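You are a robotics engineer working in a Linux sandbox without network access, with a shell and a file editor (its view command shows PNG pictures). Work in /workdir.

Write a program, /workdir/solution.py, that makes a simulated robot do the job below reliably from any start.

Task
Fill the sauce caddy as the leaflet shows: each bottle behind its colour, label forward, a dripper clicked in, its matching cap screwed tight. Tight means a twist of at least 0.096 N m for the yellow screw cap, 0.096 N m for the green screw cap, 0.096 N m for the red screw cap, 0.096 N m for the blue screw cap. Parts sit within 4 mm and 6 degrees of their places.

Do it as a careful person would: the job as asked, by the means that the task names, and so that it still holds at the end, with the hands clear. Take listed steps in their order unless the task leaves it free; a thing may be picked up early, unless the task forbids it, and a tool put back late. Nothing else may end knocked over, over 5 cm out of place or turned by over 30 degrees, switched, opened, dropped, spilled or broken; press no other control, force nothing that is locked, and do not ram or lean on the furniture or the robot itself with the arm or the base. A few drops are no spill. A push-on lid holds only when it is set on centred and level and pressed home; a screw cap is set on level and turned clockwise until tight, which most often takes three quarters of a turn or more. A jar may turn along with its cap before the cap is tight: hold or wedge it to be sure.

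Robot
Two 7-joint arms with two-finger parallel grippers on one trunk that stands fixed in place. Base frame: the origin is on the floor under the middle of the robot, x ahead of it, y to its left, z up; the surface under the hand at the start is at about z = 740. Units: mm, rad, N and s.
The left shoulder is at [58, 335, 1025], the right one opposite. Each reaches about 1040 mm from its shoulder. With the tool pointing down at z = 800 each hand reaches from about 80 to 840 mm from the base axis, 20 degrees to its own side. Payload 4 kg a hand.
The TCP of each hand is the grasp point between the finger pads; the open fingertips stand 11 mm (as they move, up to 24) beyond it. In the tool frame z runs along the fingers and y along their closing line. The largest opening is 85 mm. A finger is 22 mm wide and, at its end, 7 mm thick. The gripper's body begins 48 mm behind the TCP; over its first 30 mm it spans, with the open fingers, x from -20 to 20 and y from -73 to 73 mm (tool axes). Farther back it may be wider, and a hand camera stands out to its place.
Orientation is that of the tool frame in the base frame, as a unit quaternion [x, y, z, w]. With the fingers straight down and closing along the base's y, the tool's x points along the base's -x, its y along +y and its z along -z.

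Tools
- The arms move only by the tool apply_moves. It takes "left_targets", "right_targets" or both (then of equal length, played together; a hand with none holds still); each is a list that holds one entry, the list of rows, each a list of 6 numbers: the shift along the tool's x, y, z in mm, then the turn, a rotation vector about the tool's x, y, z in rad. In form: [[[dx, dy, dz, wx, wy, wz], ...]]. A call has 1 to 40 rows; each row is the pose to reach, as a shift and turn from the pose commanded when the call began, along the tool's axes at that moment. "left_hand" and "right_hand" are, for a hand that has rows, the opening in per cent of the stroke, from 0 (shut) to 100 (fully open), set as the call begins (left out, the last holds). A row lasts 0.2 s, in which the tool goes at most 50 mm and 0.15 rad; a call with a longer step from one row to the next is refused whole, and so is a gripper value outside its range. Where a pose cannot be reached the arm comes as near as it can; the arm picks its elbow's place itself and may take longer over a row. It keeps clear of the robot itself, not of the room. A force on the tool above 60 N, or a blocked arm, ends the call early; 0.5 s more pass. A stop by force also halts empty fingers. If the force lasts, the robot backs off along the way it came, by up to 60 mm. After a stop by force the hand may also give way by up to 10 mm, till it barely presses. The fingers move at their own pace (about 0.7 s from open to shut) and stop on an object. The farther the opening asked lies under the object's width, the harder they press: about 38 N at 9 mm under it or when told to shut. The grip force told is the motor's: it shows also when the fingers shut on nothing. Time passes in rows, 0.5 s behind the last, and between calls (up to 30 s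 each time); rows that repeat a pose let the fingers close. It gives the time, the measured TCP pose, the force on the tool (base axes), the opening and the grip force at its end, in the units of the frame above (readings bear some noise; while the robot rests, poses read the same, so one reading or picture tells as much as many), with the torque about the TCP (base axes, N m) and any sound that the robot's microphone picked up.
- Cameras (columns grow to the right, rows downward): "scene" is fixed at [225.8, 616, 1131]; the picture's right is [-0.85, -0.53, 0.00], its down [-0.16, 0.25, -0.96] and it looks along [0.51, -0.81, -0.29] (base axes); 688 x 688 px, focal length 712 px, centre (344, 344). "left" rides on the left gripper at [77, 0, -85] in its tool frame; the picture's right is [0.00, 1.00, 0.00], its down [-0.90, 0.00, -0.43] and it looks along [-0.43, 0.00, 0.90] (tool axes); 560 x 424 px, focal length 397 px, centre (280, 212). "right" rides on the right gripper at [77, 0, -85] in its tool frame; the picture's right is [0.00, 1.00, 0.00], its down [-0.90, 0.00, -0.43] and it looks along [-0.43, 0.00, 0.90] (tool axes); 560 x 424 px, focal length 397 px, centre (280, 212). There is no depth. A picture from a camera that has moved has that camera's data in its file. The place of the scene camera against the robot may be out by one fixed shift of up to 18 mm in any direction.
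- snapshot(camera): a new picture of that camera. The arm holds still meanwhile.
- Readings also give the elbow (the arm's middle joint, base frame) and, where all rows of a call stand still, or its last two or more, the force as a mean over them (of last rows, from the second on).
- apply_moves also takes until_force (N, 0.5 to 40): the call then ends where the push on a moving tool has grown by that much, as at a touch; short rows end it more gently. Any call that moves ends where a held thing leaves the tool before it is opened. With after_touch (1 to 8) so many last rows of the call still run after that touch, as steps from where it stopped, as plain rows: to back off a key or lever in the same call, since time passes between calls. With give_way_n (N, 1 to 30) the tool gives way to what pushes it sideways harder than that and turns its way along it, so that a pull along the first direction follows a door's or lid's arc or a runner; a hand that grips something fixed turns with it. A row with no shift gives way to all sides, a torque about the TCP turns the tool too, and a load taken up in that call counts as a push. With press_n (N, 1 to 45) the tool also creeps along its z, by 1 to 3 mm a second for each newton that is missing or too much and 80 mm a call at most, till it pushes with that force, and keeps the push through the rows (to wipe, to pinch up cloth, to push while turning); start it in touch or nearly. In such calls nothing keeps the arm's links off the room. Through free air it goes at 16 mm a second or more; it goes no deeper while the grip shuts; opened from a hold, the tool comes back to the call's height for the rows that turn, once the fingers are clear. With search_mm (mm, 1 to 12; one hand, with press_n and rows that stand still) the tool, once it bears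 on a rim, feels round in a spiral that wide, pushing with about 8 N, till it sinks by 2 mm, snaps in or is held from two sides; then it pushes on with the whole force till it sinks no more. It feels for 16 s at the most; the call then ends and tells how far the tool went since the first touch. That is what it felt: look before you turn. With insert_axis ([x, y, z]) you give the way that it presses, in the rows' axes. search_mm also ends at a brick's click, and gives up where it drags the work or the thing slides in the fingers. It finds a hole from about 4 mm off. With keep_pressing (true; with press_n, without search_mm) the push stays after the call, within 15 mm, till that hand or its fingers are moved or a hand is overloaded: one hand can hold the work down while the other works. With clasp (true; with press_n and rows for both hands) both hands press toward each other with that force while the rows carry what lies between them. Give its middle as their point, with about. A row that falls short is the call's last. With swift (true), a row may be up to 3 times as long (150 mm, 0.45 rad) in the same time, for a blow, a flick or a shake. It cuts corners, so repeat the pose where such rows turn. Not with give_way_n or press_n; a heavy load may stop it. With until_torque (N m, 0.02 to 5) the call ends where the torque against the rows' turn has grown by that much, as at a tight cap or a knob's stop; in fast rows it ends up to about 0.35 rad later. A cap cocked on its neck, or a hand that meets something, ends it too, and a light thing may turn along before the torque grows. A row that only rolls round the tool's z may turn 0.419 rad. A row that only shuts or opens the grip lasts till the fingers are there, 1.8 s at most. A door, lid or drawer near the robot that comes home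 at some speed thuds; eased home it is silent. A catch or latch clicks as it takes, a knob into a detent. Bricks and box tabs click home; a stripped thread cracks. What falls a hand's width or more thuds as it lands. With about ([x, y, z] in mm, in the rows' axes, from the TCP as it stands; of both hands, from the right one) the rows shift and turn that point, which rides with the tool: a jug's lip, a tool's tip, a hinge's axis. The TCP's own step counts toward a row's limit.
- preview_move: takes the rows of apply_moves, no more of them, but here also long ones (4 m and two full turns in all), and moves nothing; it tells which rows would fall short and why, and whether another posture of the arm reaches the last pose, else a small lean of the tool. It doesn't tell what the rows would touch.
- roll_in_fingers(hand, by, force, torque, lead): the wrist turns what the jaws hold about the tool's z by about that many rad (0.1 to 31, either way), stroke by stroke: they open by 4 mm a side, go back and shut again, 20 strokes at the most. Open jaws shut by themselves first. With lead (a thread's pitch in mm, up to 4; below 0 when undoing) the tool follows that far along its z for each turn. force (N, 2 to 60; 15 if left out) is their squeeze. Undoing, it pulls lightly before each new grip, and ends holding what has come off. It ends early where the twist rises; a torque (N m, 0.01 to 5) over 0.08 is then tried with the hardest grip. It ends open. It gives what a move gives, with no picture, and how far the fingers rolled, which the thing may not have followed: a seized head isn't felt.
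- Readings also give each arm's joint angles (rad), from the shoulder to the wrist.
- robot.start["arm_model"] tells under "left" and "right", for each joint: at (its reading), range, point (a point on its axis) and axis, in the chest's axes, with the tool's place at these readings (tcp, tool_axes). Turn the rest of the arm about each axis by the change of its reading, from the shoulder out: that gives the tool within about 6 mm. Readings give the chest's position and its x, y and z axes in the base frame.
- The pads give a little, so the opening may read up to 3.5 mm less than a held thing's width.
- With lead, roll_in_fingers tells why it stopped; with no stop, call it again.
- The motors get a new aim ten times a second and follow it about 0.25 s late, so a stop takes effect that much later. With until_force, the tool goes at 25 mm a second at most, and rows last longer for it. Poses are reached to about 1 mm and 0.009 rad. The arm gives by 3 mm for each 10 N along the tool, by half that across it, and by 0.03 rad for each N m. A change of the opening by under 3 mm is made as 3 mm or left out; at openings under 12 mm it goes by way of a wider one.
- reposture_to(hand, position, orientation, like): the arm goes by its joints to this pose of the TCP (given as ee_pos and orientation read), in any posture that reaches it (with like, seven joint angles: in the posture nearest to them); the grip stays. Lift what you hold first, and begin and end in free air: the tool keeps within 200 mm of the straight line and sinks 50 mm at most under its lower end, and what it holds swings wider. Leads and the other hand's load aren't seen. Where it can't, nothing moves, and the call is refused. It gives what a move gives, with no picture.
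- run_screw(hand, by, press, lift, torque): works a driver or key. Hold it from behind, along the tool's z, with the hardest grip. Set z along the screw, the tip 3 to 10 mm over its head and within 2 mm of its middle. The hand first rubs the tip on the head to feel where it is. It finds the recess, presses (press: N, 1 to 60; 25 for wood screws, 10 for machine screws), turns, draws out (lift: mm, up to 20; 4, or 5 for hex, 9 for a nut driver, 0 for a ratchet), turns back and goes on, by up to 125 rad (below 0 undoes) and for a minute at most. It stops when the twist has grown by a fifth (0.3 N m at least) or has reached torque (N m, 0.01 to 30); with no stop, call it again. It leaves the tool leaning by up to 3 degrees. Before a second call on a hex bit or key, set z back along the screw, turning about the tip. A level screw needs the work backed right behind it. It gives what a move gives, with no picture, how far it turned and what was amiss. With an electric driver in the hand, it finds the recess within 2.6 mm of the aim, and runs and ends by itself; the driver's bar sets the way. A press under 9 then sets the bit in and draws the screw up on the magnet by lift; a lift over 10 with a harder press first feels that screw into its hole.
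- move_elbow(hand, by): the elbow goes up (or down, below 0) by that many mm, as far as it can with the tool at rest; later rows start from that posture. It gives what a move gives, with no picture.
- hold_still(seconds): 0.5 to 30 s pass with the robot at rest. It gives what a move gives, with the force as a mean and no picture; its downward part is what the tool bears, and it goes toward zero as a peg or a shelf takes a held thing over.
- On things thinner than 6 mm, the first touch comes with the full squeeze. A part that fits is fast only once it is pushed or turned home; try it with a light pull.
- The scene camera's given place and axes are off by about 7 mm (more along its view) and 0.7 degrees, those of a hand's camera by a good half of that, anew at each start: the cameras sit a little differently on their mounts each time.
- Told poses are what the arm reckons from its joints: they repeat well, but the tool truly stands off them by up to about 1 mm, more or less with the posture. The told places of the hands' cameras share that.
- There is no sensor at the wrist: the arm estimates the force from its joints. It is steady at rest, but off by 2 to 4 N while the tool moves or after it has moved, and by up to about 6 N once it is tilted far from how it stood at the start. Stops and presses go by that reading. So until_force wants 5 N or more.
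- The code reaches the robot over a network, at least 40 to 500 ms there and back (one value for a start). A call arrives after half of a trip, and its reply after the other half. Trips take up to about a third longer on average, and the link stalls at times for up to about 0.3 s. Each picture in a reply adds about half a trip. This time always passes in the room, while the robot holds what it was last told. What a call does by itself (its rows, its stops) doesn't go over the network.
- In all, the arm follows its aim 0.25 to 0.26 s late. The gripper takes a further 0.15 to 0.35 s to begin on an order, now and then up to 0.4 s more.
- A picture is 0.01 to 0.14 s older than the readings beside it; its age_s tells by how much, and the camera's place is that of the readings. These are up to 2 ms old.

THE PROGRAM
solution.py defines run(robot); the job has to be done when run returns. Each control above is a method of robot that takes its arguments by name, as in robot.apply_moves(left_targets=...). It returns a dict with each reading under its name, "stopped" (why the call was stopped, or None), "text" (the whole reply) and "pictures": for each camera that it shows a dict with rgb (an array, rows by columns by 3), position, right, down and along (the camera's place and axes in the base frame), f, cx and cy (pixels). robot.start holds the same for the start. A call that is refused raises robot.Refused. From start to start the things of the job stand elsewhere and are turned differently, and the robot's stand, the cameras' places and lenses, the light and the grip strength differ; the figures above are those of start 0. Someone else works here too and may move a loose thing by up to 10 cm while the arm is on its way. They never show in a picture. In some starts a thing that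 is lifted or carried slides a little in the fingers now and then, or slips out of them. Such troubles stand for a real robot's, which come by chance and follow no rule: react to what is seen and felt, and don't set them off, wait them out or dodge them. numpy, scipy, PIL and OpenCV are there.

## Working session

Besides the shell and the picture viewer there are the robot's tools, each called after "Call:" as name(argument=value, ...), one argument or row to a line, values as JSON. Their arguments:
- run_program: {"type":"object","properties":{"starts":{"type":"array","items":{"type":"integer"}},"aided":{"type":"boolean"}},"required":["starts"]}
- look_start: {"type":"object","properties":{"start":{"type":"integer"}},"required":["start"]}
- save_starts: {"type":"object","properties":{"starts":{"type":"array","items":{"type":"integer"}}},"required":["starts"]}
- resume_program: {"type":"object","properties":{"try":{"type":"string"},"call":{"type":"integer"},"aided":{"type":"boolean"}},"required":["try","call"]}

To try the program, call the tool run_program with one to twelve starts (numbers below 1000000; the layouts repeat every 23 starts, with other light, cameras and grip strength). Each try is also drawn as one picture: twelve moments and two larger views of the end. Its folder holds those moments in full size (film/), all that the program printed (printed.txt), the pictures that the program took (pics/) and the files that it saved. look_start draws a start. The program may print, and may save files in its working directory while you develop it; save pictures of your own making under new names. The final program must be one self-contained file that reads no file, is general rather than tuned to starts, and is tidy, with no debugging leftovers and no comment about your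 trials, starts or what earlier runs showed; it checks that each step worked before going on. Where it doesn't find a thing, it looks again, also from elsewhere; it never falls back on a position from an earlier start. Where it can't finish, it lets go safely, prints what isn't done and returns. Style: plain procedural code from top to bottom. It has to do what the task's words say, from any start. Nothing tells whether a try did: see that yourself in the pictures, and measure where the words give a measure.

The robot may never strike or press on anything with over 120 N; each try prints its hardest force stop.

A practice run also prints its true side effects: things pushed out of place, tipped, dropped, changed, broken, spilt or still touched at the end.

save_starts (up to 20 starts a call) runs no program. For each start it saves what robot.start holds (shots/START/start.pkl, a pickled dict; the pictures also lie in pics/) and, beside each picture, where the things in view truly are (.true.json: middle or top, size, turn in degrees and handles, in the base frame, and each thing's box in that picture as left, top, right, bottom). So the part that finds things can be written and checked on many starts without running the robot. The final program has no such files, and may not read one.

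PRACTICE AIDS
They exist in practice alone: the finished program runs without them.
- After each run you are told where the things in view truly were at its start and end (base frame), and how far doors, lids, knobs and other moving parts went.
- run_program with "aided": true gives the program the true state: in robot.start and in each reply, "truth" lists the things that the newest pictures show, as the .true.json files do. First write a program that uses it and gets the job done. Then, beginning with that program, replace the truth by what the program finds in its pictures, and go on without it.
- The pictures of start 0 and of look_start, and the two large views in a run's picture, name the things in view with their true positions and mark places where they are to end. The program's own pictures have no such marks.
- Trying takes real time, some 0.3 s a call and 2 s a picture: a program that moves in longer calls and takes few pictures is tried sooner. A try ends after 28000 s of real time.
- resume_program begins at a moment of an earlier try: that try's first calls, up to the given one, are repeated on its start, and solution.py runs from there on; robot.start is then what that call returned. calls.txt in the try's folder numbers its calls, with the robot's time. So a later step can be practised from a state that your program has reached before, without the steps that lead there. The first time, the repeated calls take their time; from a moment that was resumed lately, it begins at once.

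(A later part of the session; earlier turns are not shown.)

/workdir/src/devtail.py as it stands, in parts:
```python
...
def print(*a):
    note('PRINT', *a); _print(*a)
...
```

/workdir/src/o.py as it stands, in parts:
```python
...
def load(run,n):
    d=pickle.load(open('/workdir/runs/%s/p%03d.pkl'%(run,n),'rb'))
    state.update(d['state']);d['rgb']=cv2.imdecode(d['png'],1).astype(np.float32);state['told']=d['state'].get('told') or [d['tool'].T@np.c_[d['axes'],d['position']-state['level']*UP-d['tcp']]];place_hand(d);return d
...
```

Call:
run_program(
  starts=[6,9,0,12,13,14,15,16,17,18],
  aided=true,
)

```text
start 6: the program ran to its end; ended at 1279 s after 884 calls; force stops 0; side effects: none; picture: runs/017_start6/film.png
truly, at the start (base frame, mm): sauce caddy middle [770.0, 6.0, 758.0], turned -97.0 degrees; yellow-label bottle middle [714.0, -305.0, 798.0], turned -63.0 degrees; green-label bottle middle [594.0, -187.0, 798.0], turned -88.0 degrees; red-label bottle middle [711.0, -209.0, 798.0], turned -104.0 degrees; blue-label bottle middle [562.0, -250.0, 798.0], turned -100.0 degrees; white dripper middle [633.0, 94.0, 760.0], turned 7.0 degrees; yellow screw cap middle [574.0, 51.0, 757.0], turned -9.0 degrees; white dripper middle [640.0, 47.0, 760.0], turned 7.0 degrees; green screw cap middle [612.0, -117.0, 757.0], turned -3.0 degrees; white dripper middle [646.0, -1.0, 760.0], turned 7.0 degrees; red screw cap middle [570.0, 116.0, 757.0], turned 2.0 degrees; white dripper middle [652.0, -49.0, 760.0], turned 7.0 degrees; blue screw cap middle [550.0, -28.0, 757.0], turned 0.0 degrees; dripper stand middle [643.0, 23.0, 748.0], turned -83.0 degrees
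truly, at the end (base frame, mm): sauce caddy middle [770.0, 6.0, 758.0], turned -97.0 degrees; yellow-label bottle middle [789.0, 107.0, 808.0], turned -99.0 degrees; green-label bottle middle [782.0, 39.0, 808.0], turned -99.0 degrees; red-label bottle middle [774.0, -29.0, 808.0], turned -99.0 degrees; blue-label bottle middle [766.0, -96.0, 808.0], turned -99.0 degrees; white dripper middle [789.0, 107.0, 870.0], turned 0.0 degrees; yellow screw cap middle [789.0, 107.0, 869.0], turned 11.0 degrees; white dripper middle [766.0, -96.0, 870.0], turned -7.0 degrees; green screw cap middle [782.0, 39.0, 869.0], turned 27.0 degrees; white dripper middle [782.0, 39.0, 870.0], turned -2.0 degrees; red screw cap middle [774.0, -29.0, 869.0], turned 16.0 degrees; white dripper middle [774.0, -29.0, 870.0], turned -3.0 degrees; blue screw cap middle [766.0, -96.0, 869.0], turned 29.0 degrees; sauce caddy leaflet middle [996.0, -74.0, 873.0], turned -90.0 degrees; dripper stand middle [643.0, 23.0, 748.0], turned -83.0 degrees
Trying again: the neck slipped out of the fingers
Trying again: the blue cap has slid in the fingers and may not be level
Done: four bottles are in their pockets, with drippers clicked in and caps tight.
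calls 884 pics 116 clock 1278.7 real 1542

start 9: the program ran to its end; ended at 1108 s after 760 calls; force stops 0; side effects: none; picture: runs/017_start9/film.png
truly, at the start (base frame, mm): sauce caddy middle [777.0, 16.0, 758.0], turned -102.0 degrees; yellow-label bottle middle [725.0, -291.0, 798.0], turned -92.0 degrees; green-label bottle middle [596.0, -157.0, 798.0], turned -127.0 degrees; red-label bottle middle [707.0, -221.0, 798.0], turned -112.0 degrees; blue-label bottle middle [642.0, -313.0, 798.0], turned -92.0 degrees; white dripper middle [648.0, 103.0, 760.0], turned 3.0 degrees; yellow screw cap middle [583.0, 53.0, 757.0], turned 12.0 degrees; white dripper middle [650.0, 56.0, 760.0], turned 3.0 degrees; green screw cap middle [571.0, -76.0, 757.0], turned 27.0 degrees; white dripper middle [652.0, 8.0, 760.0], turned 3.0 degrees; red screw cap middle [584.0, 137.0, 757.0], turned 9.0 degrees; white dripper middle [655.0, -40.0, 760.0], turned 3.0 degrees; blue screw cap middle [588.0, -12.0, 757.0], turned -19.0 degrees; dripper stand middle [651.0, 32.0, 748.0], turned -87.0 degrees
truly, at the end (base frame, mm): sauce caddy middle [777.0, 16.0, 758.0], turned -102.0 degrees; yellow-label bottle middle [806.0, 114.0, 808.0], turned -105.0 degrees; green-label bottle middle [792.0, 48.0, 808.0], turned -104.0 degrees; red-label bottle middle [778.0, -19.0, 808.0], turned -105.0 degrees; blue-label bottle middle [763.0, -85.0, 808.0], turned -105.0 degrees; white dripper middle [806.0, 114.0, 870.0], turned -5.0 degrees; yellow screw cap middle [806.0, 114.0, 869.0], turned 41.0 degrees; white dripper middle [792.0, 48.0, 870.0], turned -10.0 degrees; green screw cap middle [792.0, 48.0, 869.0], turned 46.0 degrees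; white dripper middle [763.0, -85.0, 870.0], turned -13.0 degrees; red screw cap middle [778.0, -19.0, 869.0], turned 18.0 degrees; white dripper middle [778.0, -19.0, 870.0], turned -13.0 degrees; blue screw cap middle [763.0, -85.0, 869.0], turned 1.0 degrees; dripper stand middle [651.0, 32.0, 748.0], turned -87.0 degrees; sauce caddy leaflet middle [990.0, -67.0, 873.0], turned -93.0 degrees
Done: four bottles are in their pockets, with drippers clicked in and caps tight.
calls 760 pics 85 clock 1107.9 real 1429

start 0: the program ran to its end; ended at 1312 s after 969 calls; force stops 0; side effects: none; picture: runs/017_start0/film.png
truly, at the start (base frame, mm): sauce caddy middle [804.0, 36.0, 758.0], turned -92.0 degrees; yellow-label bottle middle [731.0, -277.0, 798.0], turned -76.0 degrees; green-label bottle middle [642.0, -189.0, 798.0], turned -106.0 degrees; red-label bottle middle [758.0, -201.0, 798.0], turned -66.0 degrees; blue-label bottle middle [663.0, -316.0, 798.0], turned -108.0 degrees; white dripper middle [640.0, 30.0, 760.0], turned 17.0 degrees; yellow screw cap middle [572.0, 40.0, 757.0], turned 6.0 degrees; white dripper middle [654.0, -16.0, 760.0], turned 17.0 degrees; green screw cap middle [564.0, -133.0, 757.0], turned 11.0 degrees; white dripper middle [668.0, -62.0, 760.0], turned 17.0 degrees; red screw cap middle [565.0, 122.0, 757.0], turned 18.0 degrees; white dripper middle [682.0, -108.0, 760.0], turned 17.0 degrees; blue screw cap middle [694.0, 126.0, 757.0], turned -4.0 degrees; dripper stand middle [661.0, -39.0, 748.0], turned -73.0 degrees
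truly, at the end (base frame, mm): sauce caddy middle [804.0, 36.0, 758.0], turned -92.0 degrees; yellow-label bottle middle [816.0, 138.0, 808.0], turned -95.0 degrees; green-label bottle middle [814.0, 70.0, 808.0], turned -95.0 degrees; red-label bottle middle [703.0, -297.0, 761.0], turned -20.0 degrees; blue-label bottle middle [808.0, -66.0, 808.0], turned -95.0 degrees; white dripper middle [816.0, 138.0, 870.0], turned 19.0 degrees; yellow screw cap middle [816.0, 138.0, 869.0], turned 31.0 degrees; white dripper middle [814.0, 70.0, 870.0], turned 15.0 degrees; green screw cap middle [814.0, 70.0, 869.0], turned 45.0 degrees; white dripper middle [668.0, -62.0, 760.0], turned 17.0 degrees; red screw cap middle [565.0, 122.0, 757.0], turned 18.0 degrees; blue screw cap middle [808.0, -66.0, 869.0], turned 20.0 degrees; sauce caddy leaflet middle [1011.0, -87.0, 873.0], turned -90.0 degrees; dripper stand middle [661.0, -39.0, 748.0], turned -73.0 degrees
Trying again: the arm was stopped: stopped in row 4 (right hand): the arm was blocked (upper arm on something outside); the commanded pose is now the measured one
While lifting the hand clear: the arm was stopped: stopped in row 2 (right hand): the arm was blocked (upper arm on something outside); the commanded pose is now the measured one
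Trying again: the arm was stopped: stopped in row 9 (right hand): the arm was blocked (upper arm on something outside); the commanded pose is now the measured one
While putting the part back: the arm was stopped: stopped in row 1 (right hand): the arm was blocked (upper arm on something outside); the commanded pose is now the measured one
While lifting the hand clear: the arm was stopped: stopped in row 3 (right hand): the arm was blocked (upper arm on something outside); the commanded pose is now the measured one
Trying again: no bottle was found
Trying again: no bottle was found
Trying again: no bottle was found
Trying again: no bottle was found
Trying again: no bottle was found
Trying again: no bottle was found
Trying again: no bottle was found
Trying again: no bottle was found
Trying again: no bottle was found
Trying again: no bottle was found
Trying again: no bottle was found
Not done: the red bottle got no further than 'loose'.
calls 969 pics 191 clock 1312.5 real 1489

start 12: the program ran to its end; ended at 1170 s after 737 calls; force stops 0; side effects: none; picture: runs/017_start12/film.png
truly, at the start (base frame, mm): sauce caddy middle [757.0, 38.0, 758.0], turned -89.0 degrees; yellow-label bottle middle [717.0, -261.0, 798.0], turned -69.0 degrees; green-label bottle middle [554.0, -141.0, 798.0], turned -101.0 degrees; red-label bottle middle [693.0, -187.0, 798.0], turned -94.0 degrees; blue-label bottle middle [762.0, -150.0, 798.0], turned -90.0 degrees; white dripper middle [655.0, 102.0, 760.0], turned -2.0 degrees; yellow screw cap middle [563.0, 64.0, 757.0], turned -1.0 degrees; white dripper middle [653.0, 54.0, 760.0], turned -2.0 degrees; green screw cap middle [630.0, -117.0, 757.0], turned -17.0 degrees; white dripper middle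 [651.0, 6.0, 760.0], turned -2.0 degrees; red screw cap middle [579.0, 136.0, 757.0], turned 31.0 degrees; white dripper middle [649.0, -42.0, 760.0], turned -2.0 degrees; blue screw cap middle [581.0, 6.0, 757.0], turned 26.0 degrees; dripper stand middle [652.0, 30.0, 748.0], turned -92.0 degrees
truly, at the end (base frame, mm): sauce caddy middle [757.0, 38.0, 758.0], turned -89.0 degrees; yellow-label bottle middle [763.0, 141.0, 808.0], turned -92.0 degrees; green-label bottle middle [764.0, 73.0, 808.0], turned -92.0 degrees; red-label bottle middle [765.0, 4.0, 808.0], turned -92.0 degrees; blue-label bottle middle [766.0, -63.0, 808.0], turned -92.0 degrees; white dripper middle [763.0, 141.0, 870.0], turned -4.0 degrees; yellow screw cap middle [763.0, 141.0, 869.0], turned 31.0 degrees; white dripper middle [764.0, 72.0, 870.0], turned -10.0 degrees; green screw cap middle [764.0, 72.0, 869.0], turned 20.0 degrees; white dripper middle [765.0, 4.0, 870.0], turned -5.0 degrees; red screw cap middle [765.0, 4.0, 869.0], turned 51.0 degrees; white dripper middle [766.0, -63.0, 870.0], turned -5.0 degrees; blue screw cap middle [766.0, -63.0, 869.0], turned 52.0 degrees; sauce caddy leaflet middle [981.0, -57.0, 873.0], turned -86.0 degrees; dripper stand middle [652.0, 30.0, 748.0], turned -92.0 degrees
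Done: four bottles are in their pockets, with drippers clicked in and caps tight.
calls 737 pics 85 clock 1169.8 real 1439

start 13: the program ran to its end; ended at 1190 s after 751 calls; force stops 0; side effects: none; picture: runs/017_start13/film.png
truly, at the start (base frame, mm): sauce caddy middle [775.0, 9.0, 758.0], turned -80.0 degrees; yellow-label bottle middle [773.0, -293.0, 798.0], turned -90.0 degrees; green-label bottle middle [642.0, -143.0, 798.0], turned -78.0 degrees; red-label bottle middle [741.0, -187.0, 798.0], turned -99.0 degrees; blue-label bottle middle [673.0, -317.0, 798.0], turned -82.0 degrees; white dripper middle [644.0, 128.0, 760.0], turned -5.0 degrees; yellow screw cap middle [560.0, 63.0, 757.0], turned -5.0 degrees; white dripper middle [640.0, 80.0, 760.0], turned -5.0 degrees; green screw cap middle [638.0, -78.0, 757.0], turned -6.0 degrees; white dripper middle [636.0, 32.0, 760.0], turned -5.0 degrees; red screw cap middle [547.0, 117.0, 757.0], turned 6.0 degrees; white dripper middle [632.0, -16.0, 760.0], turned -5.0 degrees; blue screw cap middle [582.0, -102.0, 757.0], turned 26.0 degrees; dripper stand middle [638.0, 56.0, 748.0], turned -95.0 degrees
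truly, at the end (base frame, mm): sauce caddy middle [776.0, 9.0, 758.0], turned -80.0 degrees; yellow-label bottle middle [765.0, 111.0, 808.0], turned -82.0 degrees; green-label bottle middle [777.0, 44.0, 808.0], turned -82.0 degrees; red-label bottle middle [790.0, -23.0, 808.0], turned -82.0 degrees; blue-label bottle middle [802.0, -90.0, 808.0], turned -82.0 degrees; white dripper middle [765.0, 111.0, 870.0], turned -2.0 degrees; yellow screw cap middle [765.0, 111.0, 869.0], turned -3.0 degrees; white dripper middle [777.0, 44.0, 870.0], turned -3.0 degrees; green screw cap middle [777.0, 44.0, 869.0], turned 41.0 degrees; white dripper middle [802.0, -90.0, 870.0], turned -3.0 degrees; red screw cap middle [790.0, -23.0, 869.0], turned 36.0 degrees; white dripper middle [790.0, -23.0, 870.0], turned 4.0 degrees; blue screw cap middle [802.0, -90.0, 869.0], turned 72.0 degrees; sauce caddy leaflet middle [1018.0, -22.0, 873.0], turned -91.0 degrees; dripper stand middle [638.0, 56.0, 748.0], turned -95.0 degrees
Done: four bottles are in their pockets, with drippers clicked in and caps tight.
calls 751 pics 85 clock 1190.3 real 1439

start 14: the program ran to its end; ended at 1308 s after 724 calls; force stops 0; side effects: none; picture: runs/017_start14/film.png
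truly, at the start (base frame, mm): sauce caddy middle [768.0, 1.0, 758.0], turned -87.0 degrees; yellow-label bottle middle [783.0, -260.0, 798.0], turned -86.0 degrees; green-label bottle middle [602.0, -178.0, 798.0], turned -83.0 degrees; red-label bottle middle [678.0, -196.0, 798.0], turned -71.0 degrees; blue-label bottle middle [640.0, -274.0, 798.0], turned -105.0 degrees; white dripper middle [662.0, 74.0, 760.0], turned -1.0 degrees; yellow screw cap middle [572.0, 59.0, 757.0], turned -1.0 degrees; white dripper middle [662.0, 26.0, 760.0], turned -1.0 degrees; green screw cap middle [561.0, -60.0, 757.0], turned 10.0 degrees; white dripper middle [661.0, -22.0, 760.0], turned -1.0 degrees; red screw cap middle [585.0, 148.0, 757.0], turned -17.0 degrees; white dripper middle [661.0, -70.0, 760.0], turned -1.0 degrees; blue screw cap middle [600.0, 4.0, 757.0], turned -3.0 degrees; dripper stand middle [661.0, 2.0, 748.0], turned -91.0 degrees
truly, at the end (base frame, mm): sauce caddy middle [769.0, 1.0, 758.0], turned -87.0 degrees; yellow-label bottle middle [772.0, 103.0, 808.0], turned -90.0 degrees; green-label bottle middle [775.0, 35.0, 808.0], turned -90.0 degrees; red-label bottle middle [778.0, -32.0, 808.0], turned -90.0 degrees; blue-label bottle middle [781.0, -100.0, 808.0], turned -90.0 degrees; white dripper middle [772.0, 103.0, 870.0], turned -6.0 degrees; yellow screw cap middle [772.0, 103.0, 869.0], turned 28.0 degrees; white dripper middle [775.0, 35.0, 870.0], turned -2.0 degrees; green screw cap middle [775.0, 35.0, 869.0], turned 44.0 degrees; red screw cap middle [778.0, -32.0, 869.0], turned 8.0 degrees; white dripper middle [781.0, -100.0, 870.0], turned 3.0 degrees; blue screw cap middle [781.0, -100.0, 869.0], turned 30.0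 degrees; sauce caddy leaflet middle [966.0, -63.0, 873.0], turned -93.0 degrees; dripper stand middle [661.0, 2.0, 748.0], turned -91.0 degrees
Done: four bottles are in their pockets, with drippers clicked in and caps tight.
calls 724 pics 85 clock 1308.2 real 1510

start 15: the program ran to its end; ended at 1157 s after 790 calls; force stops 0; side effects: none; picture: runs/017_start15/film.png
truly, at the start (base frame, mm): sauce caddy middle [780.0, 33.0, 758.0], turned -96.0 degrees; yellow-label bottle middle [747.0, -251.0, 798.0], turned -95.0 degrees; green-label bottle middle [648.0, -142.0, 798.0], turned -128.0 degrees; red-label bottle middle [654.0, -209.0, 798.0], turned -89.0 degrees; blue-label bottle middle [666.0, -278.0, 798.0], turned -105.0 degrees; white dripper middle [657.0, 118.0, 760.0], turned -7.0 degrees; yellow screw cap middle [567.0, 53.0, 757.0], turned 15.0 degrees; white dripper middle [651.0, 71.0, 760.0], turned -7.0 degrees; green screw cap middle [572.0, -130.0, 757.0], turned 24.0 degrees; white dripper middle [646.0, 23.0, 760.0], turned -7.0 degrees; red screw cap middle [579.0, 146.0, 757.0], turned 16.0 degrees; white dripper middle [640.0, -24.0, 760.0], turned -7.0 degrees; blue screw cap middle [536.0, -14.0, 757.0], turned 1.0 degrees; dripper stand middle [649.0, 47.0, 748.0], turned -97.0 degrees
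truly, at the end (base frame, mm): sauce caddy middle [780.0, 33.0, 758.0], turned -96.0 degrees; yellow-label bottle middle [798.0, 134.0, 808.0], turned -98.0 degrees; green-label bottle middle [791.0, 66.0, 808.0], turned -98.0 degrees; red-label bottle middle [785.0, -2.0, 808.0], turned -98.0 degrees; blue-label bottle middle [778.0, -69.0, 808.0], turned -98.0 degrees; white dripper middle [798.0, 134.0, 870.0], turned 3.0 degrees; yellow screw cap middle [798.0, 134.0, 869.0], turned 36.0 degrees; white dripper middle [791.0, 66.0, 870.0], turned -18.0 degrees; green screw cap middle [791.0, 66.0, 869.0], turned 55.0 degrees; white dripper middle [785.0, -2.0, 870.0], turned -16.0 degrees; red screw cap middle [785.0, -2.0, 869.0], turned 31.0 degrees; white dripper middle [778.0, -69.0, 870.0], turned -16.0 degrees; blue screw cap middle [778.0, -69.0, 869.0], turned 22.0 degrees; sauce caddy leaflet middle [983.0, -141.0, 873.0], turned -86.0 degrees; dripper stand middle [648.0, 47.0, 748.0], turned -97.0 degrees
Done: four bottles are in their pockets, with drippers clicked in and caps tight.
calls 790 pics 88 clock 1156.9 real 1432

start 16: the program ran to its end; ended at 1321 s after 858 calls; force stops 0; side effects: none; picture: runs/017_start16/film.png
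truly, at the start (base frame, mm): sauce caddy middle [789.0, 20.0, 758.0], turned -99.0 degrees; yellow-label bottle middle [761.0, -283.0, 798.0], turned -105.0 degrees; green-label bottle middle [650.0, -138.0, 798.0], turned -131.0 degrees; red-label bottle middle [718.0, -203.0, 798.0], turned -89.0 degrees; blue-label bottle middle [606.0, -255.0, 798.0], turned -93.0 degrees; white dripper middle [654.0, 140.0, 760.0], turned 7.0 degrees; yellow screw cap middle [575.0, 66.0, 757.0], turned 10.0 degrees; white dripper middle [660.0, 92.0, 760.0], turned 7.0 degrees; green screw cap middle [569.0, -66.0, 757.0], turned 17.0 degrees; white dripper middle [666.0, 45.0, 760.0], turned 7.0 degrees; red screw cap middle [581.0, 121.0, 757.0], turned 6.0 degrees; white dripper middle [672.0, -3.0, 760.0], turned 7.0 degrees; blue screw cap middle [570.0, -7.0, 757.0], turned -16.0 degrees; dripper stand middle [663.0, 69.0, 748.0], turned -83.0 degrees
truly, at the end (base frame, mm): sauce caddy middle [789.0, 20.0, 758.0], turned -99.0 degrees; yellow-label bottle middle [812.0, 119.0, 808.0], turned -101.0 degrees; green-label bottle middle [802.0, 52.0, 808.0], turned -101.0 degrees; red-label bottle middle [792.0, -15.0, 808.0], turned -101.0 degrees; blue-label bottle middle [781.0, -82.0, 808.0], turned -101.0 degrees; white dripper middle [781.0, -82.0, 870.0], turned -8.0 degrees; yellow screw cap middle [812.0, 119.0, 869.0], turned 5.0 degrees; white dripper middle [812.0, 119.0, 870.0], turned -1.0 degrees; green screw cap middle [802.0, 52.0, 869.0], turned 30.0 degrees; white dripper middle [802.0, 52.0, 870.0], turned -2.0 degrees; red screw cap middle [792.0, -15.0, 869.0], turned 14.0 degrees; blue screw cap middle [781.0, -82.0, 869.0], turned 2.0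 degrees; sauce caddy leaflet middle [1001.0, -103.0, 873.0], turned -86.0 degrees; dripper stand middle [663.0, 69.0, 748.0], turned -83.0 degrees
Trying again: the bottle slipped out of the fingers
Trying again: the red cap has slid in the fingers and may not be level
Done: four bottles are in their pockets, with drippers clicked in and caps tight.
calls 858 pics 110 clock 1320.5 real 1564

start 17: the program ran to its end; ended at 1296 s after 790 calls; force stops 0; side effects: none; picture: runs/017_start17/film.png
truly, at the start (base frame, mm): sauce caddy middle [802.0, 16.0, 758.0], turned -95.0 degrees; yellow-label bottle middle [735.0, -262.0, 798.0], turned -88.0 degrees; green-label bottle middle [561.0, -143.0, 798.0], turned -71.0 degrees; red-label bottle middle [757.0, -180.0, 798.0], turned -92.0 degrees; blue-label bottle middle [677.0, -177.0, 798.0], turned -132.0 degrees; white dripper middle [692.0, 40.0, 760.0], turned -5.0 degrees; yellow screw cap middle [564.0, 40.0, 757.0], turned -15.0 degrees; white dripper middle [688.0, -8.0, 760.0], turned -5.0 degrees; green screw cap middle [586.0, -73.0, 757.0], turned -8.0 degrees; white dripper middle [683.0, -56.0, 760.0], turned -5.0 degrees; red screw cap middle [658.0, 174.0, 757.0], turned -9.0 degrees; white dripper middle [679.0, -103.0, 760.0], turned -5.0 degrees; blue screw cap middle [553.0, -20.0, 757.0], turned 12.0 degrees; dripper stand middle [685.0, -32.0, 748.0], turned -95.0 degrees
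truly, at the end (base frame, mm): sauce caddy middle [802.0, 16.0, 758.0], turned -95.0 degrees; yellow-label bottle middle [819.0, 117.0, 808.0], turned -97.0 degrees; green-label bottle middle [813.0, 49.0, 808.0], turned -98.0 degrees; red-label bottle middle [807.0, -19.0, 808.0], turned -97.0 degrees; blue-label bottle middle [801.0, -87.0, 808.0], turned -98.0 degrees; white dripper middle [819.0, 117.0, 870.0], turned -4.0 degrees; yellow screw cap middle [819.0, 117.0, 869.0], turned 1.0 degrees; white dripper middle [813.0, 49.0, 870.0], turned -11.0 degrees; green screw cap middle [813.0, 49.0, 869.0], turned 7.0 degrees; white dripper middle [807.0, -19.0, 870.0], turned -8.0 degrees; red screw cap middle [807.0, -19.0, 869.0], turned 8.0 degrees; white dripper middle [801.0, -87.0, 870.0], turned -8.0 degrees; blue screw cap middle [801.0, -87.0, 869.0], turned 33.0 degrees; sauce caddy leaflet middle [995.0, -33.0, 873.0], turned -92.0 degrees; dripper stand middle [685.0, -32.0, 748.0], turned -95.0 degrees
Trying again: the cap is not between the fingers
Done: four bottles are in their pockets, with drippers clicked in and caps tight.
calls 790 pics 94 clock 1295.9 real 1518

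start 18: the program ran to its end; ended at 1317 s after 778 calls; force stops 0; side effects: none; picture: runs/017_start18/film.png
truly, at the start (base frame, mm): sauce caddy middle [790.0, 21.0, 758.0], turned -86.0 degrees; yellow-label bottle middle [728.0, -277.0, 798.0], turned -55.0 degrees; green-label bottle middle [634.0, -207.0, 798.0], turned -113.0 degrees; red-label bottle middle [705.0, -210.0, 798.0], turned -88.0 degrees; blue-label bottle middle [606.0, -316.0, 798.0], turned -81.0 degrees; white dripper middle [682.0, 10.0, 760.0], turned -13.0 degrees; yellow screw cap middle [672.0, 103.0, 757.0], turned 35.0 degrees; white dripper middle [671.0, -36.0, 760.0], turned -13.0 degrees; green screw cap middle [590.0, -108.0, 757.0], turned 1.0 degrees; white dripper middle [660.0, -83.0, 760.0], turned -13.0 degrees; red screw cap middle [573.0, 58.0, 757.0], turned 21.0 degrees; white dripper middle [649.0, -130.0, 760.0], turned -13.0 degrees; blue screw cap middle [547.0, -35.0, 757.0], turned -19.0 degrees; dripper stand middle [665.0, -60.0, 748.0], turned -103.0 degrees
truly, at the end (base frame, mm): sauce caddy middle [790.0, 21.0, 758.0], turned -86.0 degrees; yellow-label bottle middle [791.0, 123.0, 808.0], turned -87.0 degrees; green-label bottle middle [795.0, 55.0, 808.0], turned -89.0 degrees; red-label bottle middle [800.0, -13.0, 808.0], turned -89.0 degrees; blue-label bottle middle [805.0, -80.0, 808.0], turned -88.0 degrees; white dripper middle [791.0, 123.0, 870.0], turned -7.0 degrees; yellow screw cap middle [791.0, 123.0, 869.0], turned 66.0 degrees; white dripper middle [795.0, 55.0, 870.0], turned -13.0 degrees; green screw cap middle [795.0, 55.0, 869.0], turned 41.0 degrees; red screw cap middle [800.0, -13.0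, 869.0], turned 50.0 degrees; blue screw cap middle [805.0, -80.0, 869.0], turned 17.0 degrees; sauce caddy leaflet middle [988.0, -79.0, 873.0], turned -86.0 degrees; dripper stand middle [665.0, -60.0, 748.0], turned -103.0 degrees
Done: four bottles are in their pockets, with drippers clicked in and caps tight.
calls 778 pics 91 clock 1317.2 real 1556
```

```bash
cd /workdir; grep -nE 'PRINT|ELBOW|aside|room|bottle |into' runs/017_start0/notes.txt | head -40 | cut -c1-200; grep -n "blocked" runs/017_start0/moves.txt | cut -c1-20
```

```text
19:31/10 bottle blue ([ 663.61 -317.24  109.  ] -17.716)
22:35/12 bottle green ([ 642.74 -189.53  109.  ] -16.126)
25:40/14 bottle red ([ 758.82 -202.1   109.  ] 23.868)
28:44/16 bottle yellow ([ 731.31 -278.23  109.  ] 13.385)
29:44/16 room blue:13.835 green:36.045 red:-8.391 yellow:-11.447
41:68/21 into bottle True [ 0.02 -0.32  0.51] [806.9   69.5   87.32] (0.700 0.500 2.600)
44:73/22 room blue:13.835 red:-8.391 yellow:-11.447
56:95/27 into bottle True [ 0.15 -0.09  0.28] [801.8  -66.7   87.02] (-0.900 0.700 0.100)
59:100/28 room red:-8.391 yellow:12.808
62:105/29 ELBOW OUT -2.308
63:106/29 ELBOW OUT -17.008
65:109/30 ELBOW OUT -12.892
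70:117/32 ELBOW OUT 8.657
73:119/32 ELBOW OUT -46.726
74:121/32 ELBOW OUT -13.271
78:123/33 ELBOW OUT -16.041
79:125/33 ELBOW OUT -21.733
81:130/33 into bottle True [0.86 0.21 0.26] [810.4  137.5   88.42] (1.800 0.200 2.100)
82:134/33 ELBOW OUT -20.022
85:136/34 room red:42.382
86:137/34 ELBOW OUT -14.092
89:139/35 ELBOW OUT -14.551
91:140/35 PRINT Trying again: the arm was stopped: stopped in row 4 (right hand): the arm was blocked (upper arm on something outside); the commanded pose is now the measured one
93:141/35 PRINT While lifting the hand clear: the arm was stopped: stopped in row 2 (right hand): the arm was blocked (upper arm on something outside); the commanded pose is now the measured one
94:142/35 ELBOW OUT -23.528
95:144/35 ELBOW OUT -7.345
96:146/36 ELBOW OUT -24.006
97:149/37 ELBOW OUT -21.057
98:151/37 ELBOW OUT -18.373
99:154/38 ELBOW OUT -21.268
100:156/38 ELBOW OUT -21.985
101:159/39 ELBOW OUT -15.838
102:162/40 ELBOW OUT -8.543
103:163/40 ELBOW OUT -5.832
109:165/41 ELBOW OUT -6.805
110:166/41 ELBOW OUT -4.546
112:168/42 ELBOW OUT -13.574
114:169/43 bottle red ([ 758.45 -202.26  109.  ] 24.081)
115:169/43 room red:42.900
116:170/43 ELBOW OUT -6.285
85:118 move_ t166.2 
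104:140 apply t199.9
105:141 apply t201.9
137:185 apply t262.1
138:186 apply t263.0
140:188 apply t267.0
```

```bash
cd /workdir; sed -n '80,142p' runs/017_start0/moves.txt | sed 's/ F\[[^]]*\] T\[[^]]*\]//' | cut -c1-230; sed -n 59,64p runs/017_start0/notes.txt
```

```text
111 apply t153.5 [724.6, -280.0, 822.4] w56.3 0.0 J[-0.187, 0.855, -0.243, 1.909, 0.192, -0.466, 0.133] E[370.0, -394.1, 1302.2]  
112 apply t155.3 [725.1, -280.9, 818.8] w56.3 0.0 J[-0.168, 0.862, -0.225, 1.913, 0.171, -0.487, 0.14] E[373.1, -387.9, 1299.9]  
114 apply t157.2 [725.0, -280.4, 818.9] w42.0 37.4 J[-0.166, 0.862, -0.225, 1.915, 0.173, -0.487, 0.141] E[373.1, -387.9, 1299.9]  
116 apply t160.1 [724.8, -280.9, 955.5] w42.0 37.3 J[-0.255, 0.583, -0.346, 1.85, 0.199, -0.136, 0.073] E[280.7, -393.1, 1376.9]  
117 apply t161.9 [681.0, -139.3, 954.8] w42.0 37.2 J[0.613, 0.532, 0.314, 1.927, -0.321, -0.176, 0.072] E[239.9, -211.0, 1386.1]  
118 move_ t166.2 [678.7, -130.9, 957.5] w42.0 37.4 J[-0.293, 0.859, -1.141, 1.894, -1.122, -0.906, 1.384] E[357.8, -429.9, 1304.1] stopped (right hand): the arm was blocked (upper arm on something outside); the commanded pose is n
119 apply t168.0 [637.3, 2.2, 955.6] w42.0 38.3 J[0.136, 0.908, -1.089, 1.717, -1.269, -1.201, 1.253] E[385.9, -294.2, 1287.9]  ['the right upper arm leant on something, up to 39 N']
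120 move_ t170.4 [637.2, 2.1, 955.4] w42.0 37.1 J[0.62, 0.623, -0.211, 1.735, -1.567, -0.642, 1.143] E[262.1, -193.0, 1366.8]  
121 apply t172.4 [593.1, 144.6, 955.3] w42.0 37.9 J[0.874, 0.819, -0.281, 1.34, -1.827, -0.99, 1.29] E[260.0, -99.0, 1313.9]  
123 apply t174.2 [701.3, 140.6, 955.1] w42.0 37.0 J[0.742, 0.955, -0.307, 1.051, -1.866, -0.939, 1.545] E[315.8, -103.2, 1270.0]  
124 move_ t175.2 [701.4, 140.7, 955.6] w42.0 37.8 J[0.771, 0.946, -0.237, 1.049, -1.923, -0.909, 1.56] E[308.1, -97.0, 1272.1]  
125 apply t176.9 [809.6, 137.3, 955.0] w42.0 37.1 J[0.674, 1.185, -0.342, 0.529, -2.018, -0.974, 1.953] E[368.0, -92.2, 1185.0]  
126 move_ t178.2 [809.6, 137.1, 955.2] w42.0 37.6 J[0.681, 1.182, -0.311, 0.527, -2.051, -0.969, 1.96] E[365.9, -89.8, 1186.1]  
127 apply t182.2 [810.1, 136.7, 870.9] w42.0 37.1 J[0.679, 1.258, -0.267, 0.627, -1.97, -0.857, 1.789] E[374.0, -83.0, 1155.9]  
128 apply t183.2 [808.3, 138.2, 865.8] w42.0 37.7 J[0.689, 1.262, -0.248, 0.644, -1.95, -0.845, 1.752] E[372.1, -80.0, 1155.1]  
129 apply t184.3 [810.0, 136.5, 859.4] w42.0 37.6 J[0.682, 1.272, -0.258, 0.632, -1.958, -0.845, 1.768] E[375.1, -80.9, 1149.9]  
130 apply t188.1 [810.4, 137.5, 829.1] w42.0 37.7 J[0.686, 1.314, -0.246, 0.632, -1.929, -0.819, 1.719] E[377.8, -77.1, 1133.0] stopped in row 16 (right hand): the force on the tool changed by as much as was asked; the commanded p
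131 apply t189.3 [810.4, 137.5, 829.1] w50.4 0.0 J[0.686, 1.314, -0.246, 0.63, -1.929, -0.819, 1.719] E[377.8, -77.1, 1133.0]  
132 apply t190.4 [810.0, 137.2, 854.2] w50.4 0.1 J[0.681, 1.281, -0.269, 0.63, -1.939, -0.846, 1.758] E[377.0, -81.0, 1146.9]  
133 apply t191.6 [810.4, 136.2, 910.9] w50.4 0.0 J[0.67, 1.222, -0.321, 0.59, -1.97, -0.916, 1.861] E[373.0, -89.1, 1171.0]  
134 apply t193.1 [808.1, 137.3, 921.0] w56.3 0.0 J[0.677, 1.208, -0.321, 0.592, -1.967, -0.929, 1.85] E[369.9, -89.1, 1176.2]  
135 move_ t194.0 [808.0, 137.2, 920.9] w56.3 0.1 J[0.691, 1.201, -0.26, 0.599, -2.026, -0.909, 1.859] E[366.1, -85.2, 1178.0]  
137 apply t196.1 [751.4, 3.1, 909.9] w85.1 0.1 J[0.473, 0.89, -0.283, 1.222, -2.039, -0.707, 1.759] E[352.1, -187.1, 1291.0]  
139 apply t197.6 [755.7, -100.0, 911.4] w56.3 0.1 J[0.173, 0.768, -0.339, 1.501, -1.963, -0.356, 1.981] E[346.8, -286.0, 1329.0]  
140 apply t199.9 [757.9, -185.1, 907.6] w56.3 0.0 J[-0.26, 0.829, -0.693, 1.56, -1.967, -0.312, 2.421] E[355.0, -416.1, 1312.0] stopped in row 4 (right hand): the arm was blocked (upper arm on something outside); the commanded pos
141 apply t201.9 [752.7, -165.3, 951.9] w56.3 0.0 J[-0.278, 0.789, -0.792, 1.515, -2.11, -0.421, 2.58] E[342.1, -417.9, 1324.0] stopped in row 2 (right hand): the arm was blocked (upper arm on something outside); the commanded pos
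142 apply t204.1 [679.0, -215.3, 984.1] w85.1 0.0 J[-0.325, 0.555, -0.747, 1.73, -2.149, -0.447, 2.334] E[265.1, -406.0, 1384.8]  
143 move_ t206.2 [678.7, -215.1, 983.9] w85.1 0.1 J[-0.01, 0.456, -0.262, 1.742, -2.77, -0.293, 2.843] E[242.8, -337.0, 1403.1]  
144 apply t207.7 [604.1, -266.0, 1016.0] w85.1 0.1 J[-0.14, 0.271, -0.391, 1.876, -2.601, -0.445, 2.51] E[168.0, -351.2, 1430.8]  
146 apply t209.9 [702.9, -276.6, 1017.1] w85.1 0.1 J[-0.262, 0.618, -0.654, 1.316, -2.571, -0.927, 2.663] E[290.0, -398.9, 1369.8]  
147 move_ t211.5 [703.4, -276.4, 1017.2] w85.1 0.1 J[-0.045, 0.55, -0.25, 1.319, -2.894, -0.862, 2.878] E[278.3, -344.8, 1384.0]  
149 apply t213.0 [703.3, -187.1, 1016.0] w85.1 0.1 J[-0.035, 0.634, -0.548, 1.251, -2.59, -0.956, 2.588] E[306.1, -345.0, 1366.0]  
150 move_ t214.4 [703.4, -187.9, 1016.6] w85.1 0.1 J[0.113, 0.586, -0.258, 1.26, -2.826, -0.902, 2.737] E[290.8, -309.0, 1376.0]  
151 apply t215.8 [703.4, -97.7, 1014.5] w85.1 0.0 J[0.192, 0.684, -0.436, 1.127, -2.621, -1.012, 2.548] E[320.3, -286.0, 1352.1]  
152 move_ t216.9 [703.3, -98.1, 1015.7] w85.1 0.1 J[0.274, 0.658, -0.258, 1.133, -2.77, -0.979, 2.632] E[308.0, -266.1, 1359.0]  
154 apply t218.5 [696.7, -11.2, 1014.6] w85.1 0.0 J[0.304, 0.747, -0.482, 1.037, -2.571, -1.03, 2.559] E[331.9, -251.1, 1336.0]  
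155 move_ t219.8 [696.8, -11.3, 1015.7] w85.1 0.1 J[0.4, 0.714, -0.258, 1.04, -2.763, -0.988, 2.658] E[314.9, -228.1, 1343.9]  
156 apply t221.3 [690.8, 76.0, 1015.5] w85.1 0.1 J[0.452, 0.826, -0.454, 0.885, -2.571, -1.056, 2.621] E[339.0, -201.1, 1312.0]  
157 move_ t222.5 [690.9, 75.5, 1015.9] w85.1 0.0 J[0.522, 0.799, -0.262, 0.89, -2.747, -1.021, 2.7] E[323.0, -184.9, 1319.0]  
159 apply t225.0 [570.7, 115.4, 1014.6] w85.1 0.0 J[0.611, 0.646, -0.387, 1.213, -2.553, -0.955, 2.358] E[269.0, -190.9, 1361.9]  
160 move_ t226.1 [571.5, 115.8, 1014.8] w85.1 0.0 J[0.677, 0.63, -0.257, 1.213, -2.656, -0.925, 2.421] E[256.0, -180.1, 1366.0]  
162 apply t228.3 [569.8, 18.6, 1014.9] w85.1 0.0 J[0.538, 0.482, -0.25, 1.468, -2.679, -0.808, 2.416] E[229.0, -236.0, 1397.9]  
163 apply t229.8 [569.2, -81.1, 1016.8] w85.1 0.2 J[0.391, 0.361, -0.218, 1.642, -2.74, -0.731, 2.492] E[198.1, -279.0, 1418.9]  
165 apply t236.0 [665.0, -141.3, 967.7] w85.1 0.1 J[0.22, 0.503, -0.206, 1.665, -2.587, -0.435, 2.482] E[257.9, -290.9, 1394.0]  
166 apply t237.5 [759.4, -203.4, 917.3] w85.1 0.1 J[0.133, 0.686, -0.099, 1.588, -2.539, -0.169, 2.531] E[325.1, -300.0, 1351.2]  
168 apply t239.3 [641.0, -246.3, 919.9] w85.1 0.0 J[-0.133, 0.538, -0.422, 1.768, -2.522, -0.442, 2.552] E[271.1, -364.0, 1386.9]  
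170 apply t241.9 [696.8, -121.9, 919.1] w85.1 0.0 J[0.321, 0.649, -0.152, 1.576, -2.37, -0.456, 2.138] E[302.0, -255.1, 1360.9]  
171 apply t243.7 [752.3, 3.1, 917.5] w85.1 0.0 J[0.6, 0.862, -0.024, 1.208, -2.325, -0.621, 1.915] E[327.1, -154.0, 1299.1]  
173 apply t245.9 [757.3, -98.6, 917.7] w56.3 0.1 J[0.278, 0.738, -0.159, 1.492, -2.262, -0.281, 2.196] E[333.0, -258.0, 1336.8]  
174 apply t247.3 [758.4, -198.6, 920.8] w56.3 0.1 J[-0.302, 0.808, -0.686, 1.546, -2.241, -0.286, 2.742] E[344.8, -425.9, 1319.1]  ['the right upper arm leant on something, up to 33 N']
175 move_ t248.4 [759.2, -202.5, 919.3] w56.3 0.2 J[-0.286, 0.798, -0.642, 1.546, -2.334, -0.262, 2.815] E[344.0, -420.9, 1322.1]  ['the right upper arm leant on something, up to 35 N']
177 apply t250.3 [751.7, -206.0, 910.6] w56.3 0.1 J[-0.295, 0.796, -0.632, 1.58, -2.323, -0.23, 2.801] E[342.9, -422.8, 1322.1]  
178 move_ t251.3 [751.8, -205.9, 910.7] w56.3 0.1 J[-0.295, 0.796, -0.632, 1.58, -2.323, -0.23, 2.801] E[342.9, -422.8, 1322.1]  
179 apply t255.3 [752.6, -205.2, 829.6] w56.3 0.0 J[-0.133, 0.873, -0.344, 1.63, -2.149, 0.021, 2.562] E[377.0, -377.9, 1297.0]  
180 apply t256.4 [752.3, -205.6, 822.8] w56.3 0.1 J[-0.079, 0.869, -0.253, 1.648, -2.171, 0.091, 2.552] E[378.9, -361.0, 1297.0]  
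181 apply t257.4 [752.0, -204.9, 817.3] w56.3 0.1 J[-0.059, 0.876, -0.225, 1.649, -2.18, 0.11, 2.55] E[381.0, -355.0, 1295.0]  
183 apply t259.3 [752.8, -204.9, 817.7] w42.0 37.5 J[-0.077, 0.88, -0.248, 1.644, -2.168, 0.099, 2.546] E[382.0, -361.1, 1294.1]  
185 apply t262.1 [752.1, -191.2, 929.9] w42.0 37.4 J[-0.307, 0.785, -0.691, 1.574, -2.227, -0.26, 2.74] E[339.1, -426.0, 1324.9] stopped in row 9 (right hand): the arm was blocked (upper arm on something outside); the commanded po
186 apply t263.0 [752.9, -217.5, 913.2] w42.0 37.4 J[-0.314, 0.794, -0.656, 1.578, -2.218, -0.271, 2.749] E[341.0, -428.1, 1323.0] stopped in row 1 (right hand): the arm was blocked (upper arm on something outside); the commanded 
187 apply t264.9 [753.6, -219.7, 912.4] w51.2 0.1 J[-0.297, 0.791, -0.642, 1.571, -2.21, -0.284, 2.728] E[341.0, -423.0, 1322.9]  ['the right upper arm leant on something, up to 50 N']
188 apply t267.0 [750.4, -207.6, 933.8] w51.2 0.1 J[-0.291, 0.761, -0.67, 1.548, -2.306, -0.339, 2.824] E[332.9, -418.8, 1332.2] stopped in row 3 (right hand): the arm was blocked (upper arm on something outside); the commanded po
189 apply t268.8 [618.3, -251.5, 1001.5] w85.1 0.0 J[-0.202, 0.349, -0.538, 1.855, -2.36, -0.471, 2.274] E[197.1, -365.0, 1420.9]  
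191 apply t271.0 [719.4, -259.7, 1000.9] w85.1 0.1 J[-0.209, 0.675, -0.641, 1.264, -2.539, -0.939, 2.635] E[313.0, -390.9, 1355.9]  
100/28 room red:-8.391 yellow:12.808
103/29 caddy score 0.488
103/29 pocket yellow [816.66 137.01   0.  ] -2.263 0.999
105/29 ELBOW OUT -2.308
106/29 ELBOW OUT -17.008
108/30 neck score 0.843
```

View /workdir/runs/017_start0/film.png

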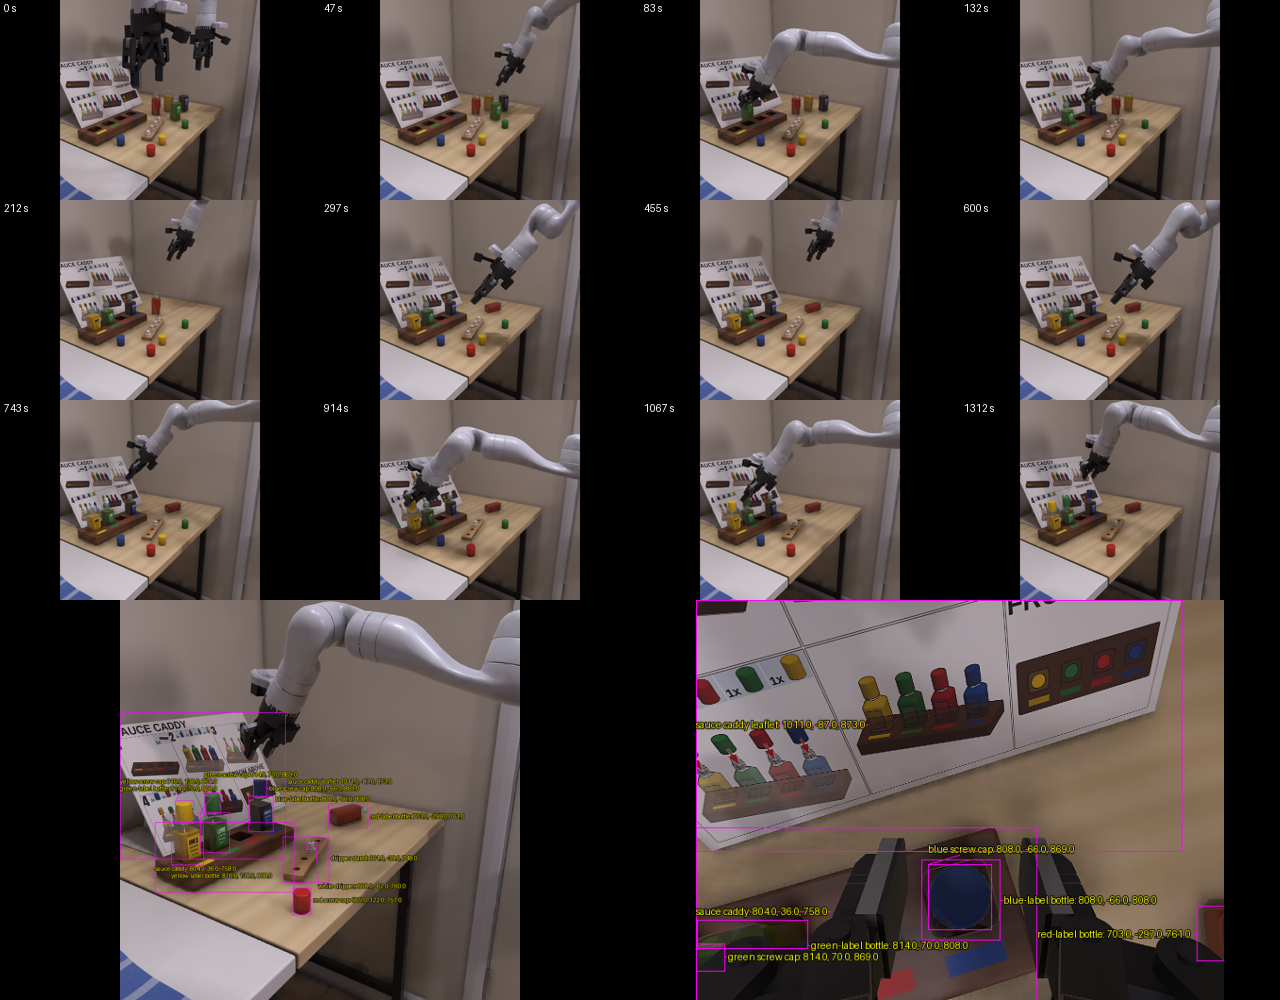

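```bash
cd /workdir; cat > dev/elb.py <<'E'
import re,sys,glob,numpy as np
def rd(run):
    out=[]
    for l in open('/workdir/runs/%s/moves.txt'%run):
        m=re.match(r'(\d+) (\w+) t(\S+) (\[.*?\]) F(\[.*?\]) T(\[.*?\]) w(\S+) (\S+) J(\[.*?\]) E(\[.*?\])(.*)',l)
        out.append(dict(n=int(m[1]),k=m[2],t=float(m[3]),p=np.array(eval(m[4])),F=np.array(eval(m[5])),w=float(m[7]),J=np.array(eval(m[9])),E=np.array(eval(m[10])),x=m[11]))
    return out
if __name__=='__main__':
  for r in sorted(glob.glob('/workdir/runs/01[67]_start*')):
    run=r.split('/')[-1];M=rd(run);E=np.array([m['E'] for m in M]);J=np.array([m['J'] for m in M])
    i=E[2:,1].argmin()+2
    print(run,'min elbow y %.0f at %d'%(E[i,1],M[i]['n']),'n<-360:',(E[2:,1]<-360).sum(),'elbow calls',sum(m['k']=='move_' for m in M),'leant',sum('leant' in m['x'] for m in M),'J5',J[:,4].min(),J[:,4].max(),'J6',J[5:,5].min(),J[5:,5].max(),'J7',J[:,6].min(),J[:,6].max())
E
python dev/elb.py; python - <<'E'
import pickle,glob
f=glob.glob('/workdir/shots/*/start.pkl')[0]
d=pickle.load(open(f,'rb'));print(f)
m=d['arm_model'];print(m.keys());print(m['right'])
print({k:v for k,v in d.items() if 'chest' in k or 'right_j' in k or 'right_el' in k})
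E
sed -n '72,80p' runs/017_start0/moves.txt | sed 's/ F\[[^]]*\] T\[[^]]*\]//' | cut -c1-150; grep -l reposture runs/*/calls.txt | head
```

```text
016_start10 min elbow y -267 at 4 n<-360: 0 elbow calls 42 leant 0 J5 -2.318 0.351 J6 0.55 1.487 J7 -0.518 2.429
016_start11 min elbow y -153 at 4 n<-360: 0 elbow calls 51 leant 0 J5 -2.347 0.382 J6 0.36 1.395 J7 -0.682 2.527
016_start4 min elbow y -213 at 741 n<-360: 0 elbow calls 50 leant 0 J5 -2.349 0.284 J6 0.337 1.47 J7 -0.503 2.461
016_start5 min elbow y -148 at 669 n<-360: 0 elbow calls 50 leant 0 J5 -2.304 0.429 J6 0.401 1.428 J7 -0.654 2.552
016_start6 min elbow y -131 at 843 n<-360: 0 elbow calls 37 leant 0 J5 -2.337 0.408 J6 0.365 1.374 J7 -0.81 2.721
016_start7 min elbow y -214 at 663 n<-360: 0 elbow calls 43 leant 0 J5 -2.36 0.447 J6 0.431 1.508 J7 -0.532 2.527
016_start8 min elbow y -193 at 4 n<-360: 0 elbow calls 52 leant 0 J5 -2.285 0.202 J6 0.339 1.368 J7 -0.742 2.555
016_start9 min elbow y -355 at 28 n<-360: 0 elbow calls 35 leant 0 J5 -2.325 0.447 J6 -0.145 1.742 J7 -0.787 2.454
017_start0 min elbow y -430 at 118 n<-360: 27 elbow calls 67 leant 10 J5 -2.894 0.396 J6 -1.201 1.349 J7 -0.607 2.878
017_start12 min elbow y -192 at 105 n<-360: 0 elbow calls 50 leant 0 J5 -2.272 0.426 J6 0.183 1.396 J7 -0.639 2.494
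017_start13 min elbow y -213 at 630 n<-360: 0 elbow calls 43 leant 0 J5 -2.302 0.492 J6 0.532 1.525 J7 -0.48 2.466
017_start14 min elbow y -161 at 630 n<-360: 0 elbow calls 48 leant 0 J5 -2.363 0.4 J6 0.454 1.464 J7 -0.733 2.578
017_start15 min elbow y -167 at 678 n<-360: 0 elbow calls 56 leant 0 J5 -2.365 0.396 J6 0.033 1.325 J7 -0.703 2.595
017_start16 min elbow y -171 at 749 n<-360: 0 elbow calls 56 leant 0 J5 -2.361 0.227 J6 0.278 1.312 J7 -0.768 2.503
017_start17 min elbow y -167 at 5 n<-360: 0 elbow calls 54 leant 0 J5 -2.342 0.4 J6 0.305 1.382 J7 -0.679 2.759
017_start18 min elbow y -171 at 554 n<-360: 0 elbow calls 50 leant 0 J5 -2.327 0.492 J6 0.461 1.433 J7 -0.564 2.445
017_start6 min elbow y -134 at 501 n<-360: 0 elbow calls 52 leant 0 J5 -2.332 0.408 J6 0.328 1.353 J7 -0.792 2.721
017_start9 min elbow y -354 at 28 n<-360: 0 elbow calls 56 leant 0 J5 -2.491 0.447 J6 -0.148 1.295 J7 -0.871 2.454
/workdir/shots/3/start.pkl
dict_keys(['left', 'right'])
{'at': [-0.43179, 0.56584, -1.06535, 1.53449, 0.50283, 1.33919, 2.45812], 'range': [[-3.05433, 3.05433], [-2.19911, 2.19911], [-3.05433, 3.05433], [0.03491, 2.53073], [-3.05433, 3.05433], [-2.04204, 2.04204], [-3.05433, 3.05433]], 'point': [[60.0, -330.0, -128.4], [57.8, -334.9, 0.0], [157.5, -387.9, 177.6], [257.0, -430.3, 358.2], [411.2, -297.3, 313.5], [491.1, -232.1, 289.2], [491.1, -231.8, 121.8]], 'axis': [[0.0, 0.0, 1.0], [0.4186, 0.9082, 0.0], [-0.4869, 0.2244, -0.8442], [-0.4682, 0.7489, 0.4691], [-0.7546, -0.6151, 0.2288], [-0.6318, 0.7751, 0.0], [-0.0006, -0.0005, 1.0]], 'slides': [False, False, False, False, False, False, False], 'tcp': [491.1, -231.8, -20.3], 'tool_axes': [[-1.0, -0.0004, -0.0006], [-0.0004, 1.0, 0.0005], [0.0006, 0.0005, -1.0]]}
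{'right_joint angles': [-0.431, 0.565, -1.065, 1.534, 0.503, 1.339, 2.457], 'right_elbow': [257.1, -429.8, 1383.0], 'chest position': [-0.1, -0.0, 1024.8], 'chest axes': [[1.0, 0.0, 0.0], [0.0, 1.0, 0.0], [0.0, 0.0, 1.0]]}
101 apply t137.4 [770.4, 35.3, 916.7] w85.1 0.1 J[1.154, 1.274, 1.419, 1.154, -1.164, 0.754, -0.099] E[233.9, 35.0, 1142.1]  
102 apply t139.1 [730.7, 139.9, 909.3] w85.1 0.1 J[1.29, 1.4, 1.539, 1.025, -1.073, 0.789, -0.431] E[186.0, 66.1, 1090.1]  
104 apply t141.1 [727.8, -0.9, 911.2] w56.3 0.0 J[1.182, 1.014, 1.028, 1.546, -1.274, 0.251, 0.396] E[204.0, 0.3, 1243.0]  
105 apply t143.9 [725.9, -139.6, 909.0] w56.3 0.1 J[0.318, 0.677, -0.037, 1.806, -0.653, -0.278, 0.525] E[312.0, -253.0, 1352.8]  
106 apply t145.7 [722.7, -281.6, 911.2] w56.3 0.1 J[-0.319, 0.689, -0.447, 1.89, -0.117, -0.258, 0.456] E[309.9, -419.1, 1350.8]  
107 move_ t147.3 [722.7, -281.2, 910.8] w56.3 0.0 J[-0.23, 0.663, -0.314, 1.894, 0.145, -0.26, 0.143] E[309.9, -394.1, 1357.1]  
109 apply t148.6 [725.2, -280.0, 910.9] w56.3 0.0 J[-0.251, 0.672, -0.337, 1.88, 0.161, -0.244, 0.141] E[310.9, -400.0, 1354.6]  
110 apply t152.6 [725.0, -280.1, 829.7] w56.3 0.1 J[-0.188, 0.84, -0.248, 1.908, 0.194, -0.45, 0.129] E[365.0, -394.0, 1307.0]  
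111 apply t153.5 [724.6, -280.0, 822.4] w56.3 0.0 J[-0.187, 0.855, -0.243, 1.909, 0.192, -0.466, 0.133] E[370.0, -394.1, 1302.2]  
runs/007_start0/calls.txt
```

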